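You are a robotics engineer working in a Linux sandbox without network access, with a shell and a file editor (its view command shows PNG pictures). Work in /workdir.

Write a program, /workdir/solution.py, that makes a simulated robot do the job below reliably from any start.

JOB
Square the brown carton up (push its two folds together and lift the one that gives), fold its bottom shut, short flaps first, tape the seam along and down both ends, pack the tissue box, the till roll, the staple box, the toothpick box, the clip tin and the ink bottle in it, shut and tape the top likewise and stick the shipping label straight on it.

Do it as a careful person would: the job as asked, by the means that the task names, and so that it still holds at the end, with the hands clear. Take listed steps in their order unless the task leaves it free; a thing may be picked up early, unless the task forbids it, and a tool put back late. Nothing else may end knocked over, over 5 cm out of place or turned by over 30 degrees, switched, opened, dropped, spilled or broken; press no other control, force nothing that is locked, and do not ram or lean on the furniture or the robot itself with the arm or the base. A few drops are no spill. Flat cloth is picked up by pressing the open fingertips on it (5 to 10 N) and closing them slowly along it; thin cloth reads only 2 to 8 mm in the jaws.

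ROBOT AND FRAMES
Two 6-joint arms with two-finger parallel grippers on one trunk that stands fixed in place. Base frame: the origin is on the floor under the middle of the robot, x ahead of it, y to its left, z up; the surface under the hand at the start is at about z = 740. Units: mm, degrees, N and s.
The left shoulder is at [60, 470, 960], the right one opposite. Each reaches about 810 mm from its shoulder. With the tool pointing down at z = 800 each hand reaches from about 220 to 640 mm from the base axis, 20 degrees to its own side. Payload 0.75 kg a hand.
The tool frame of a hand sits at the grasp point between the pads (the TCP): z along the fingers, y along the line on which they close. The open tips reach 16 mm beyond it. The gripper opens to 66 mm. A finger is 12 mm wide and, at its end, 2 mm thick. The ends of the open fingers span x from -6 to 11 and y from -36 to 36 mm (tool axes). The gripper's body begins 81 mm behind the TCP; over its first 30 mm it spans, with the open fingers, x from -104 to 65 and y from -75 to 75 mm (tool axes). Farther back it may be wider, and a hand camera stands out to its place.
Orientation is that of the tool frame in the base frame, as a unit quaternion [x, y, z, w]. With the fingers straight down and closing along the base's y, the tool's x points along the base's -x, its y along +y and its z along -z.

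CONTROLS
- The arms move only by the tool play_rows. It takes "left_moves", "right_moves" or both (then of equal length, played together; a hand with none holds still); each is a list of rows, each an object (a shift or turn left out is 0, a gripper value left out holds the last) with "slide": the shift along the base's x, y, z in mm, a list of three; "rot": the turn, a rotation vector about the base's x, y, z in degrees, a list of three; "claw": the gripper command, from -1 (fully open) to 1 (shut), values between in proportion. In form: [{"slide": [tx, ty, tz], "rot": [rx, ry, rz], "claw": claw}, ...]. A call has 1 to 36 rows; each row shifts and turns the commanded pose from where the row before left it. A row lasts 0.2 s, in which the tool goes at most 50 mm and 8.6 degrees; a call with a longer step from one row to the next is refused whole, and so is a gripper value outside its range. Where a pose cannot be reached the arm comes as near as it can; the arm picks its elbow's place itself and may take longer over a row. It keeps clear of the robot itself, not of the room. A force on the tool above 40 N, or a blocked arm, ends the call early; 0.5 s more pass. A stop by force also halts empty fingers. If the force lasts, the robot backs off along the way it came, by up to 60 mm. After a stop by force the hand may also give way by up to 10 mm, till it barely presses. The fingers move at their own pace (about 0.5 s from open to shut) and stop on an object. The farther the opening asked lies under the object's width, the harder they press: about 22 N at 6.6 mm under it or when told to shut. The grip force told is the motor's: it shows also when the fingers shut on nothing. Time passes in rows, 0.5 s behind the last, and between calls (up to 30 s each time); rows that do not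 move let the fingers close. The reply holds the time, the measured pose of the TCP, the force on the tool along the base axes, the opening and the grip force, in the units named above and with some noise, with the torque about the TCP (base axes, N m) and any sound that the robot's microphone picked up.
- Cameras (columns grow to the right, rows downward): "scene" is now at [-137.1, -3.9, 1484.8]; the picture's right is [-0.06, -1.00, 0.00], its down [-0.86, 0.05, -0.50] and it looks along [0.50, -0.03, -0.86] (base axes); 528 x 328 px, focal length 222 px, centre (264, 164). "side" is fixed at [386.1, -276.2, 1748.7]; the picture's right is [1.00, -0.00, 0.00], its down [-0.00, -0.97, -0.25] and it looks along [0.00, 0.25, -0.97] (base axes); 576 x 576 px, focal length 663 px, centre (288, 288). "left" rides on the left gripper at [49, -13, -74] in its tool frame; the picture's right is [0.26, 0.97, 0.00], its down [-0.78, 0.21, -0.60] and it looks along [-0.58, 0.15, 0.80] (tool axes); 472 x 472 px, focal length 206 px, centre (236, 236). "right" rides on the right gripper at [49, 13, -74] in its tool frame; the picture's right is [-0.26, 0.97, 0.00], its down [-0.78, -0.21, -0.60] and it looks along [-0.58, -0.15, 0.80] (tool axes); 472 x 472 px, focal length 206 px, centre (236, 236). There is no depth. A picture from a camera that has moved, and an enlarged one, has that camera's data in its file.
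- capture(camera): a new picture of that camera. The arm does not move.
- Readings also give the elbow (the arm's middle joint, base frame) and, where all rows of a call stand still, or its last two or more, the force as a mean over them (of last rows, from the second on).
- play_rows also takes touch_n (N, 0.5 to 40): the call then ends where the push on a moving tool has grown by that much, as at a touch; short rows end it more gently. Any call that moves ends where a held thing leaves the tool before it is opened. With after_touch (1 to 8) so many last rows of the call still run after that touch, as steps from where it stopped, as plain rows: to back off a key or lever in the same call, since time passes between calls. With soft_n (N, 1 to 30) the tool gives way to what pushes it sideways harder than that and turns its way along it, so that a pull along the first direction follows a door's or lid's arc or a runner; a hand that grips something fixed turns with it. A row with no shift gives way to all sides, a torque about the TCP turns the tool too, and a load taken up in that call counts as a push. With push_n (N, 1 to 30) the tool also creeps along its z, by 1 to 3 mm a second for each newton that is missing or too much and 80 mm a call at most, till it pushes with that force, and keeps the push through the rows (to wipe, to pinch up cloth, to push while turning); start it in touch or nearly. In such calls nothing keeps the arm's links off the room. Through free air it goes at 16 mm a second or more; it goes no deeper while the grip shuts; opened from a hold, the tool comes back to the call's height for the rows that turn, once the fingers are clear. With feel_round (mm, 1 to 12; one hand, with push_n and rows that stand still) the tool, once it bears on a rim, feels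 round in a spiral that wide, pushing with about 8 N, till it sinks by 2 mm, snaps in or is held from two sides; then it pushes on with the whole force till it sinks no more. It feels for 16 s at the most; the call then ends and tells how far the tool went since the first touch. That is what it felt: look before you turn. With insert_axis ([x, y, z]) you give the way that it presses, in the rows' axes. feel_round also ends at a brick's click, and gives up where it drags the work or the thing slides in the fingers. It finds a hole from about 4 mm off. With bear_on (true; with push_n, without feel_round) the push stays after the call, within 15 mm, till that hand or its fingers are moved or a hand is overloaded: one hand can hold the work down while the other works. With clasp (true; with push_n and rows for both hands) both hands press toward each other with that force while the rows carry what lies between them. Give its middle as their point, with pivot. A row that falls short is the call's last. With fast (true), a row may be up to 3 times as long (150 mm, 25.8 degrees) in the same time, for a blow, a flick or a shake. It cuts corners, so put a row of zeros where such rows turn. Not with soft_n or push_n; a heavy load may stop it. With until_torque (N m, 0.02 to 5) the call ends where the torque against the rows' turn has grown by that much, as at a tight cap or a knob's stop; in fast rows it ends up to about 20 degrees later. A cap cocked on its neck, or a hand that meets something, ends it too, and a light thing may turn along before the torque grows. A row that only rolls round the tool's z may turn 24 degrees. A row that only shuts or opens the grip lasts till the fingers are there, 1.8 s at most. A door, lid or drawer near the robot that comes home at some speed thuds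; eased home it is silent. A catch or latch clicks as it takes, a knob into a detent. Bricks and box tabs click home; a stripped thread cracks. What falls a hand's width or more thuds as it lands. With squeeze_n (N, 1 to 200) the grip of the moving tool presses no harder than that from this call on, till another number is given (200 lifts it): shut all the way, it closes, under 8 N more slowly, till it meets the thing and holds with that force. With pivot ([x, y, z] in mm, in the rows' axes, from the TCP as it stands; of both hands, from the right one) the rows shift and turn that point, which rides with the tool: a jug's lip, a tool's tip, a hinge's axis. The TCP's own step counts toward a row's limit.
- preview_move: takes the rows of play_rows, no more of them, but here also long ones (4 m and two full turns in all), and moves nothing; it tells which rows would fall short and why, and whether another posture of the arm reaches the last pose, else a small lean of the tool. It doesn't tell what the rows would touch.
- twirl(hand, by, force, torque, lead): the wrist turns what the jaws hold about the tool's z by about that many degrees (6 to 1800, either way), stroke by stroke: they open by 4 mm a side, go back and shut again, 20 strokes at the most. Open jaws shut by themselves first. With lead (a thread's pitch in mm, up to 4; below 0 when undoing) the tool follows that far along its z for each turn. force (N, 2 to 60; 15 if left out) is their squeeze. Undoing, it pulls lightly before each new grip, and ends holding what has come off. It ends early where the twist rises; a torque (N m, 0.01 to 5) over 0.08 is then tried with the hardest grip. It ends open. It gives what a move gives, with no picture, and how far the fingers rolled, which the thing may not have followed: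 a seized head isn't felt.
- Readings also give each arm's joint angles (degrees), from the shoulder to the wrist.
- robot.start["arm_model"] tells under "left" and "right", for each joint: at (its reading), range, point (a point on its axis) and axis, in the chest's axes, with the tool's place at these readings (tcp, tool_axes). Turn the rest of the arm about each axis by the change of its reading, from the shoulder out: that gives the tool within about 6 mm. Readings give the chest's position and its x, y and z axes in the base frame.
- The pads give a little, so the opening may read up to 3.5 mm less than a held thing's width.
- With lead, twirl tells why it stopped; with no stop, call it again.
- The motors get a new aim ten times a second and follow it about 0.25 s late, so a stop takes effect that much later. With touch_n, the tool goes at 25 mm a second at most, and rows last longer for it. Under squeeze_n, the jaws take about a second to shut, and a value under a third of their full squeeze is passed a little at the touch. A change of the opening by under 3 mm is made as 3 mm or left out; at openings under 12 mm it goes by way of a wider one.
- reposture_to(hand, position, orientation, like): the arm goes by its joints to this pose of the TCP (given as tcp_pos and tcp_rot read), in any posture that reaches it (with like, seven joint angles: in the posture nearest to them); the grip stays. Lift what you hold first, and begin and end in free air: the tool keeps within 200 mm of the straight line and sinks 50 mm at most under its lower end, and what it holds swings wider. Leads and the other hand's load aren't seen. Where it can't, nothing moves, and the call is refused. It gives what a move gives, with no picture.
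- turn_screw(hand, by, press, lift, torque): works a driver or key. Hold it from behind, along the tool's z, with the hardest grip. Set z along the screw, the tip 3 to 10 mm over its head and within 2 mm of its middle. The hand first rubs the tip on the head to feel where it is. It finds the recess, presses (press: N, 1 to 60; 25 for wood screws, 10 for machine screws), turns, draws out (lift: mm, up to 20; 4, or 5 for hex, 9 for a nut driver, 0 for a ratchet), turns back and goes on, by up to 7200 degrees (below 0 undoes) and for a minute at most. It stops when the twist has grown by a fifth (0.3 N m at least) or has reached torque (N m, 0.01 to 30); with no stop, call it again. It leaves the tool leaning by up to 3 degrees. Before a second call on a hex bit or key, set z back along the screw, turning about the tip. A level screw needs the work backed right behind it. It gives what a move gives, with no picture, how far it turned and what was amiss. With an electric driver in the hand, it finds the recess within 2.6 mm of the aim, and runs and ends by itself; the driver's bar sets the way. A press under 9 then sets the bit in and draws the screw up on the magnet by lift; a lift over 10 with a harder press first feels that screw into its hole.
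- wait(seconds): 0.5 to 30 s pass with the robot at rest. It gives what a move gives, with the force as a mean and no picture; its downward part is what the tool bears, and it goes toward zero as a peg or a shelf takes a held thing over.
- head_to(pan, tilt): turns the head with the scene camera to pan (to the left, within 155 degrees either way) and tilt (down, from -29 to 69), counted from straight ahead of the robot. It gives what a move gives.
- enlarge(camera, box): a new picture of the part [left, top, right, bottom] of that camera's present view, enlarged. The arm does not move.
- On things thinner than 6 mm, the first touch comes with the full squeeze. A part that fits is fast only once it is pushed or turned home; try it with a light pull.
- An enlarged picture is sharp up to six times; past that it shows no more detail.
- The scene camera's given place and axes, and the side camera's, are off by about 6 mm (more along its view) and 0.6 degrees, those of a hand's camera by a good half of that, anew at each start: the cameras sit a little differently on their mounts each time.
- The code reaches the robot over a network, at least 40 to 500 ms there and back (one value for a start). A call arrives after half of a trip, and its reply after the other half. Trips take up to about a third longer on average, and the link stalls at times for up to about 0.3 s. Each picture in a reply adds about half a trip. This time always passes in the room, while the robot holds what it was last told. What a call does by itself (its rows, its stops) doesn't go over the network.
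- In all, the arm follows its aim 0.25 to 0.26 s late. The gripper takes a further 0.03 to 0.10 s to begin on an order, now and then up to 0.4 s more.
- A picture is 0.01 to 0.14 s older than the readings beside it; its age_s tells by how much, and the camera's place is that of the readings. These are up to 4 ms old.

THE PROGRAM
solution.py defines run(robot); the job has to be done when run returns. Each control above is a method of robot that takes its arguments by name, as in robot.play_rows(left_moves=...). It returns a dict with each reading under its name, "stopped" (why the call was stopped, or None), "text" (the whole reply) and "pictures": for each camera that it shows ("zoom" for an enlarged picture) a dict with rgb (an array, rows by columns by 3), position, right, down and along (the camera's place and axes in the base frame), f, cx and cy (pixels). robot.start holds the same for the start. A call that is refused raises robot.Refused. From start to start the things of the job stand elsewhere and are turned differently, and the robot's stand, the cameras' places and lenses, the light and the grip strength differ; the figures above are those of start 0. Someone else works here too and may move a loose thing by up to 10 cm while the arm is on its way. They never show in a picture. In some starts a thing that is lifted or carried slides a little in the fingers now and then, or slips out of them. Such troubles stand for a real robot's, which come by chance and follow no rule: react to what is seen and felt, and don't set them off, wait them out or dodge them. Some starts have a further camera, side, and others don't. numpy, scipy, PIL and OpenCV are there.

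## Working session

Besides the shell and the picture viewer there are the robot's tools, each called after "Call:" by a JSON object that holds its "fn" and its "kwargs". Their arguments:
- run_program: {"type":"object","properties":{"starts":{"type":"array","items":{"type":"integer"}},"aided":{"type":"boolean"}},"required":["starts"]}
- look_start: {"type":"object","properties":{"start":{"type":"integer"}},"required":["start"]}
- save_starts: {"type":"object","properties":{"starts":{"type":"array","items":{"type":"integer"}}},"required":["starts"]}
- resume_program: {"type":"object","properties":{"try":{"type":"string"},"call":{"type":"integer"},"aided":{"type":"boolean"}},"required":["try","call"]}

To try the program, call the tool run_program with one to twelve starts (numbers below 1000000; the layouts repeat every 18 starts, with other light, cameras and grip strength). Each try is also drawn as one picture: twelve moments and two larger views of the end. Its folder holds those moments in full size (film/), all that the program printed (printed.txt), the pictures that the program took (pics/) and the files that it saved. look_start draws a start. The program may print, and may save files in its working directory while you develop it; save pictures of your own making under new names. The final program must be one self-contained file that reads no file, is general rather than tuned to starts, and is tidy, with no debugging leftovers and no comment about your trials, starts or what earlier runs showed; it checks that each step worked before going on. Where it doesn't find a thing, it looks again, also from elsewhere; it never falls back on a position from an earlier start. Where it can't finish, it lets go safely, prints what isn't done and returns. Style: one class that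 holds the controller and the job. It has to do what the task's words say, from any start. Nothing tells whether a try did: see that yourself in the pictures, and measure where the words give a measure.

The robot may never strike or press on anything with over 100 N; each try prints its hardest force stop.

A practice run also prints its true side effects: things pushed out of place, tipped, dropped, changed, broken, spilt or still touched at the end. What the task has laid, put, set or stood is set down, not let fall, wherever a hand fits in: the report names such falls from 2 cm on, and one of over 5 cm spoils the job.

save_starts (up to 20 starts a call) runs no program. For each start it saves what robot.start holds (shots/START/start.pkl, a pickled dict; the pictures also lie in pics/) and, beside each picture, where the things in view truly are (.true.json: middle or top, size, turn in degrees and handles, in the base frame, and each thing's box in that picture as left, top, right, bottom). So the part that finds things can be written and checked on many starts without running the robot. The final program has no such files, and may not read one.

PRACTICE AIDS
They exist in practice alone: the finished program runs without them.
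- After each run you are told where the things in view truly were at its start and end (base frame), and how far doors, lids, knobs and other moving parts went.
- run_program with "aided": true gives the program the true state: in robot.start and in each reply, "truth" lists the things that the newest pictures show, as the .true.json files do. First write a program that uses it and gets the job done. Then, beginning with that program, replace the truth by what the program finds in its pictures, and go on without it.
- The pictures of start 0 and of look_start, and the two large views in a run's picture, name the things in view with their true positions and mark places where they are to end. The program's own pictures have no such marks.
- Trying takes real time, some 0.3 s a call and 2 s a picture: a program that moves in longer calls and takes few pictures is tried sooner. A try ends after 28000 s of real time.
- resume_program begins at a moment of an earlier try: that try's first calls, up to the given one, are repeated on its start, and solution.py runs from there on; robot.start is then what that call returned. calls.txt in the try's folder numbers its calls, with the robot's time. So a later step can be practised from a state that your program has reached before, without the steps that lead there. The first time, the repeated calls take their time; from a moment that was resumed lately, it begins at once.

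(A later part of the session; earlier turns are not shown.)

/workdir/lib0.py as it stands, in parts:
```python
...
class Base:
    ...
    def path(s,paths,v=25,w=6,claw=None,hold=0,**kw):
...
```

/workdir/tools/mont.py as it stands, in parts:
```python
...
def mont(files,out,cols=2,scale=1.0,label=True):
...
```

View /workdir/out/m.png

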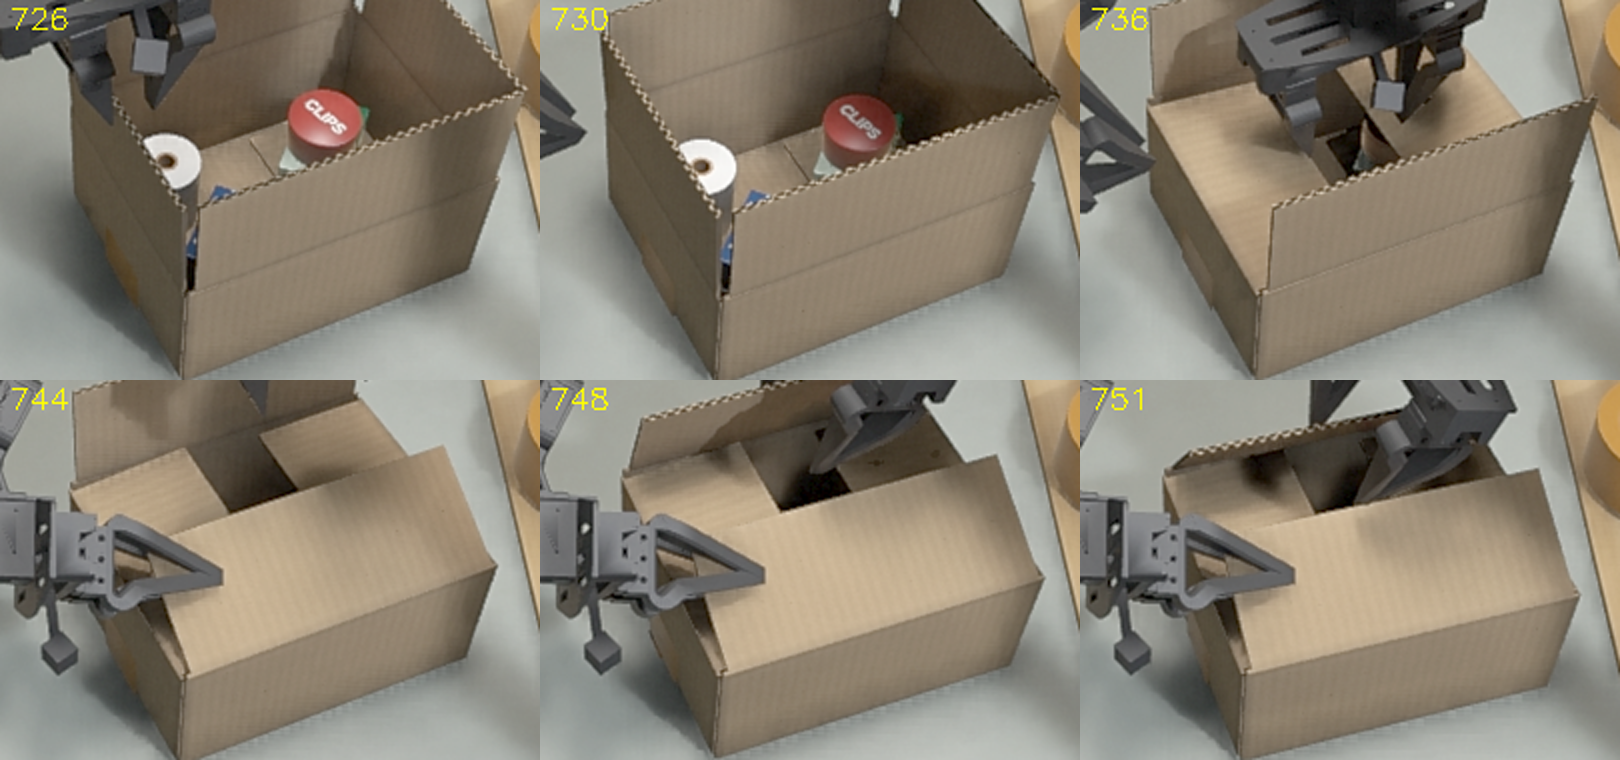

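```bash
cd /workdir && python3 - <<'E'
import cv2,numpy as np,sys,glob,os
sys.path.insert(0,'tools'); from mont import mont
def files(s):
    return sorted(glob.glob(f'runs/163_start{s}/pics/*.png'),key=lambda f:int(os.path.basename(f).split('_')[0]))
def num(f): return int(os.path.basename(f).split('_')[0])
def tile(f,s):
    im=cv2.resize(cv2.imread(f),(264,164),interpolation=cv2.INTER_AREA)
    im=(255*(im/255.)**.75).astype(np.uint8)
    cv2.putText(im,f'{s} {os.path.basename(f)[:-4]}',(4,14),0,.45,(0,255,255),1); return im
ims=[]
for s,ns in ((550,(620,635)),(553,(456,474,633,646,691)),(555,(677,)),(551,(439,))):
    F=files(s); N=[num(f) for f in F]
    for n in ns:
        i=N.index(n); ims+=[tile(F[k],s) for k in (i,i+1,i+2)]
mont(ims,'out/m.png',6,1)
F=files(549)
mont([tile(f,549) for f in F[226:318:3]],'out/m2.png',6,1)
E
sed -n 1836,1925p solution.py
```

```text
    def lay_tape(self, steps):
        """Rolls the gun along. Where no tape is heard, it presses as hard as the grip bears and tries either side."""
        def unrolls(step, firm, aside):
            return "rip" in self.roll(*np.multiply(step, (1, 1, 1, 1, firm, firm)) + (0, aside, 0, 0, 0, 0))

        laid, firm = steps[0][:3] if unrolls(steps[0], 0.55, 0) else np.inf, 1
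        for step in steps:
            for harder, aside in ((0, 0), (0.3, 0), (0.3, 0), (0, 5), (0, -5)):
                strain = math.degrees(math.acos(self.grasp[1][1, 1]))
                firm = np.clip(firm + (harder if strain < 7 else -0.15 * (strain > 8.5)), 0.6, 1.6)
                laid = step[:3] if unrolls(step, firm, aside) else laid
                if norm(np.subtract(step[:3], laid)) < 24:
                    break
            if norm(np.subtract(step[:3], laid)) > 45:
                raise Moved("no tape comes off the gun")

    def tape_seam(self):
        """Rolls the tape up the left end, along the seam and down the right end, and cuts it."""
        self.go("right", self.holding(*self.taping(*PASSING[0])))
        for steps in (PASSING[1:3], PASSING[3:]):
            self.settle("right", within=2)
            self.find_grasp()
            self.pass_gun(steps)
        self.settle("right", within=1)
        self.find_grasp()
        self.felt, self.steer, self.give = np.zeros(3), np.zeros(3), 0
        for free, laying in TAPING:
            for step in free + free[-1:] * 3:
                if norm(self.tip("right") - self.on_top(*step[:3])) > 3.5:
                    self.roll(*step)
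            self.lay_tape(laying)
        for step in CUTTING:
            if self.roll(*step).endswith("snap"):
                break
        self.expect(90, 90, 90, 90)

    def lift_gun(self):
        """Takes the gun off the carton and past its right end."""
        along = (self.tip("right") - self.box.middle) @ self.box.R[:, 0]
        self.ease("right")
        if along > LONG:
            self.follow({"right": [moved(self.goal["right"], self.box.R @ by) for by in ((35, 0, 10), (80, 0, 60))]})
        else:
            self.pass_gun(PASSING[-2::-1] if along < -LONG else ((along, 0, 80, 15), PASSING[0]))

    def tape_contrast(self, view, marks):
        """How much the strip on which the tape belongs differs from the card beside it, at each of some marks."""
        across = np.array(marks)[:, None] + np.outer(range(-40, 41, 2), self.box.R[:, 1])
        shades = np.log(sample(view.rgb, project(view, across)) + 3)
        return np.linalg.norm(shades[:, 12:29].mean(1) - shades[:, np.r_[:5, -5:0]].mean(1), axis=1)

    def bare_length(self):
        """How many mm of the seam and of the ends' upper parts show no tape."""
        seam = [self.on_top(along, 0) for along in range(-100, 101, 2)]
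        contrasts = [self.tape_contrast(self.zoom(self.on_top(0, 0), 130), seam)]
        for h in HANDS:
            end = [self.on_top(side(h) * (LONG + BOARD), 0, -down) for down in range(12, 47, 2)]
            contrasts.append(self.tape_contrast(self.glance(h, self.on_top(side(h) * 220, -40, 90), end[-1]), end))
            self.park(h)
        return 2 * (np.concatenate(contrasts) < 0.07).sum()

    def tape(self):
        for _ in range(6):
            self.bring(TAPING_PLACE)
            with suppress(Moved, Trouble):
                self.attempt(self.take_gun, self.hold_flap())
                self.find_box(self.box._replace(upper=(90, 90, 52, 90)))
                self.tape_seam()
            if len(self.held["right"]):
                with suppress(Moved):
                    self.lift_gun()
                    self.leave_seam("left")
                    self.put_gun_back()
            self.leave_seam("left")
            self.park(*HANDS)
            self.find_gun()
            self.find_box(self.box._replace(upper=(50, 90, 50, 90)))
            if self.bare_length() < 10:
                return self.expect(90, 90, 90, 90)
        raise Trouble("the tape does not stay on the seam")

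    # ---- turning the carton over and packing it ----

    def lay_down(self):
        """Clasps the carton's ends and rolls it onto its back wall; the left fingertips are the pivot."""
        box, frames, paths = self.box, [], {}
        for roll, lift in ((0, 0), (0, 18), *((roll, 22) for roll in range(15, 91, 15)), (90, 0)):
            middle = box.middle + np.maximum(0, (420, self.gun[1] + 322, 0) - box.middle) * roll / 90
            frames.append((vec(*middle[:2], TABLE + 131 * cos(roll) + 84 * sin(roll) + lift), box.R @ Rx(-roll)))
        for h, opening, rolls in (("left", 0, (0, -20)), ("right", 48, (-6, 4))):
```

View /workdir/out/m.png

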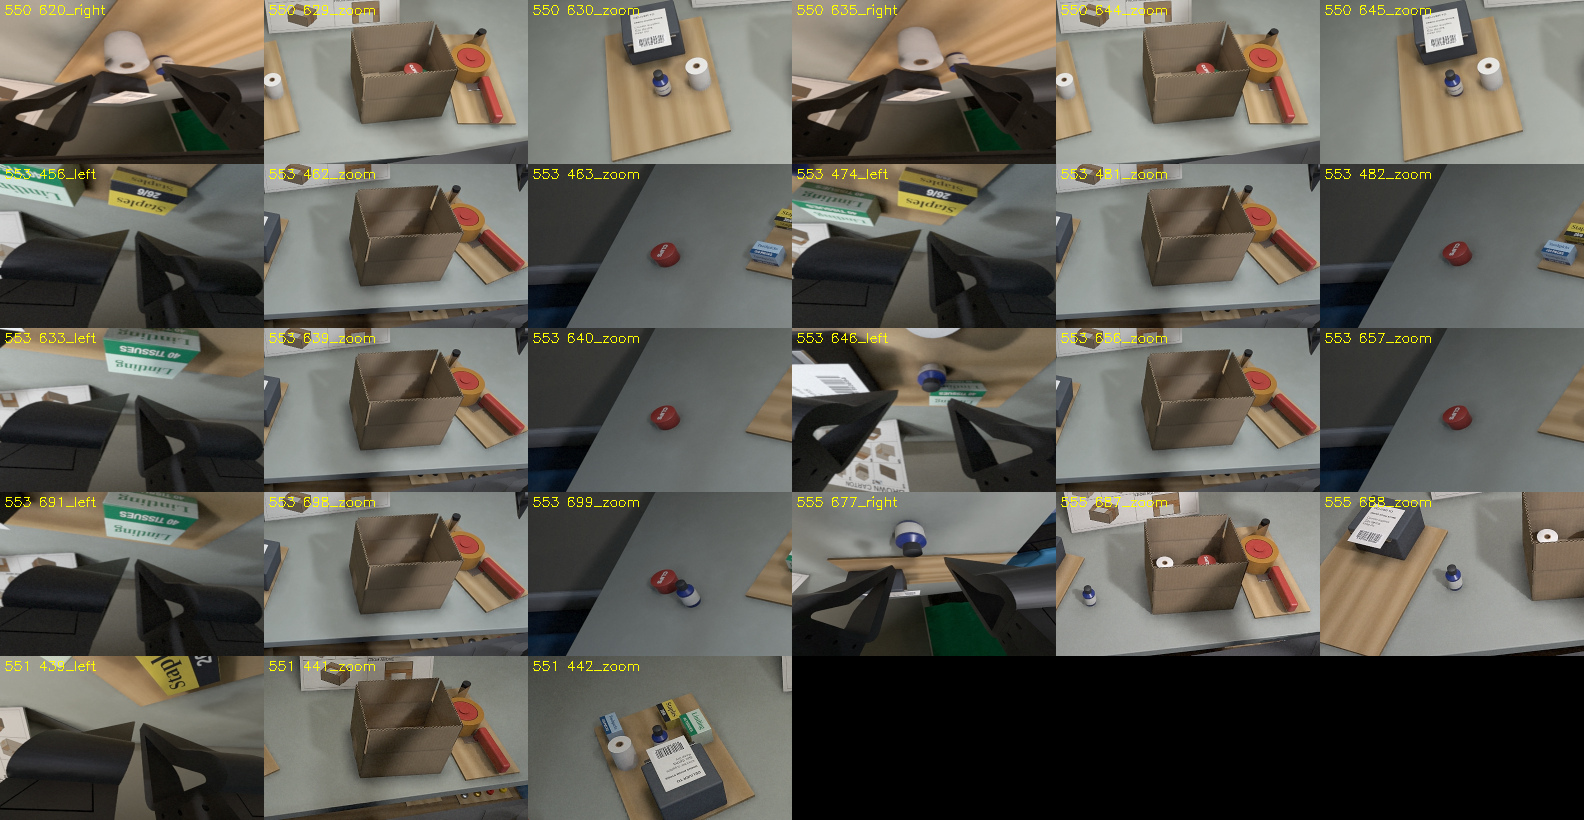

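View /workdir/out/m2.png

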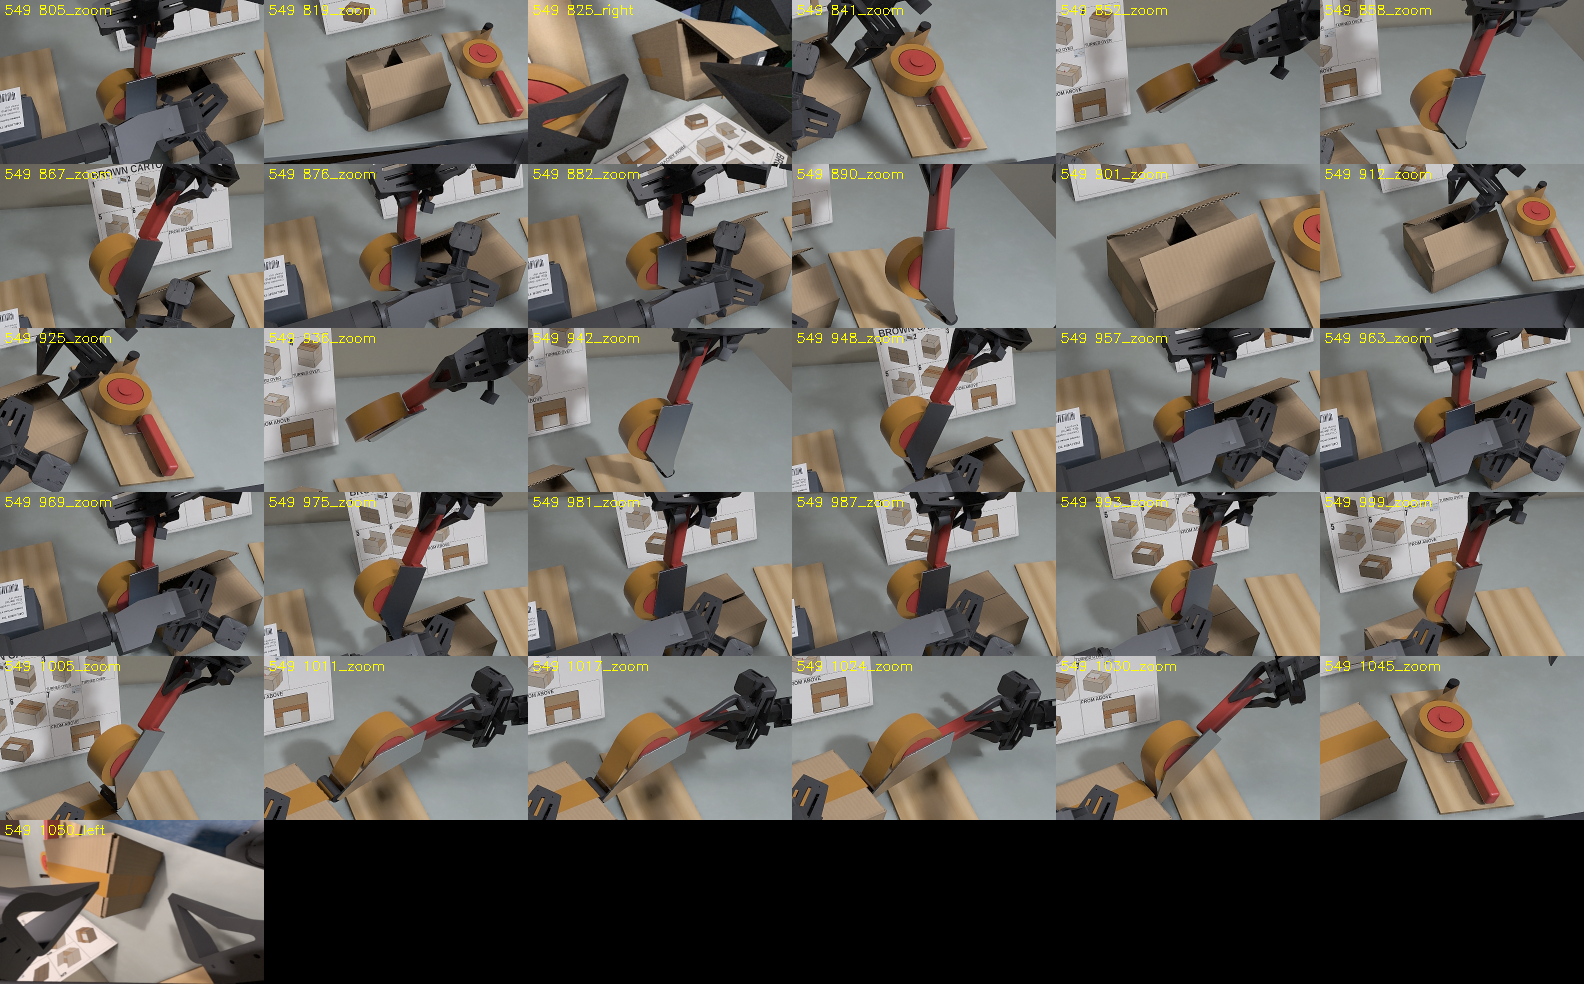

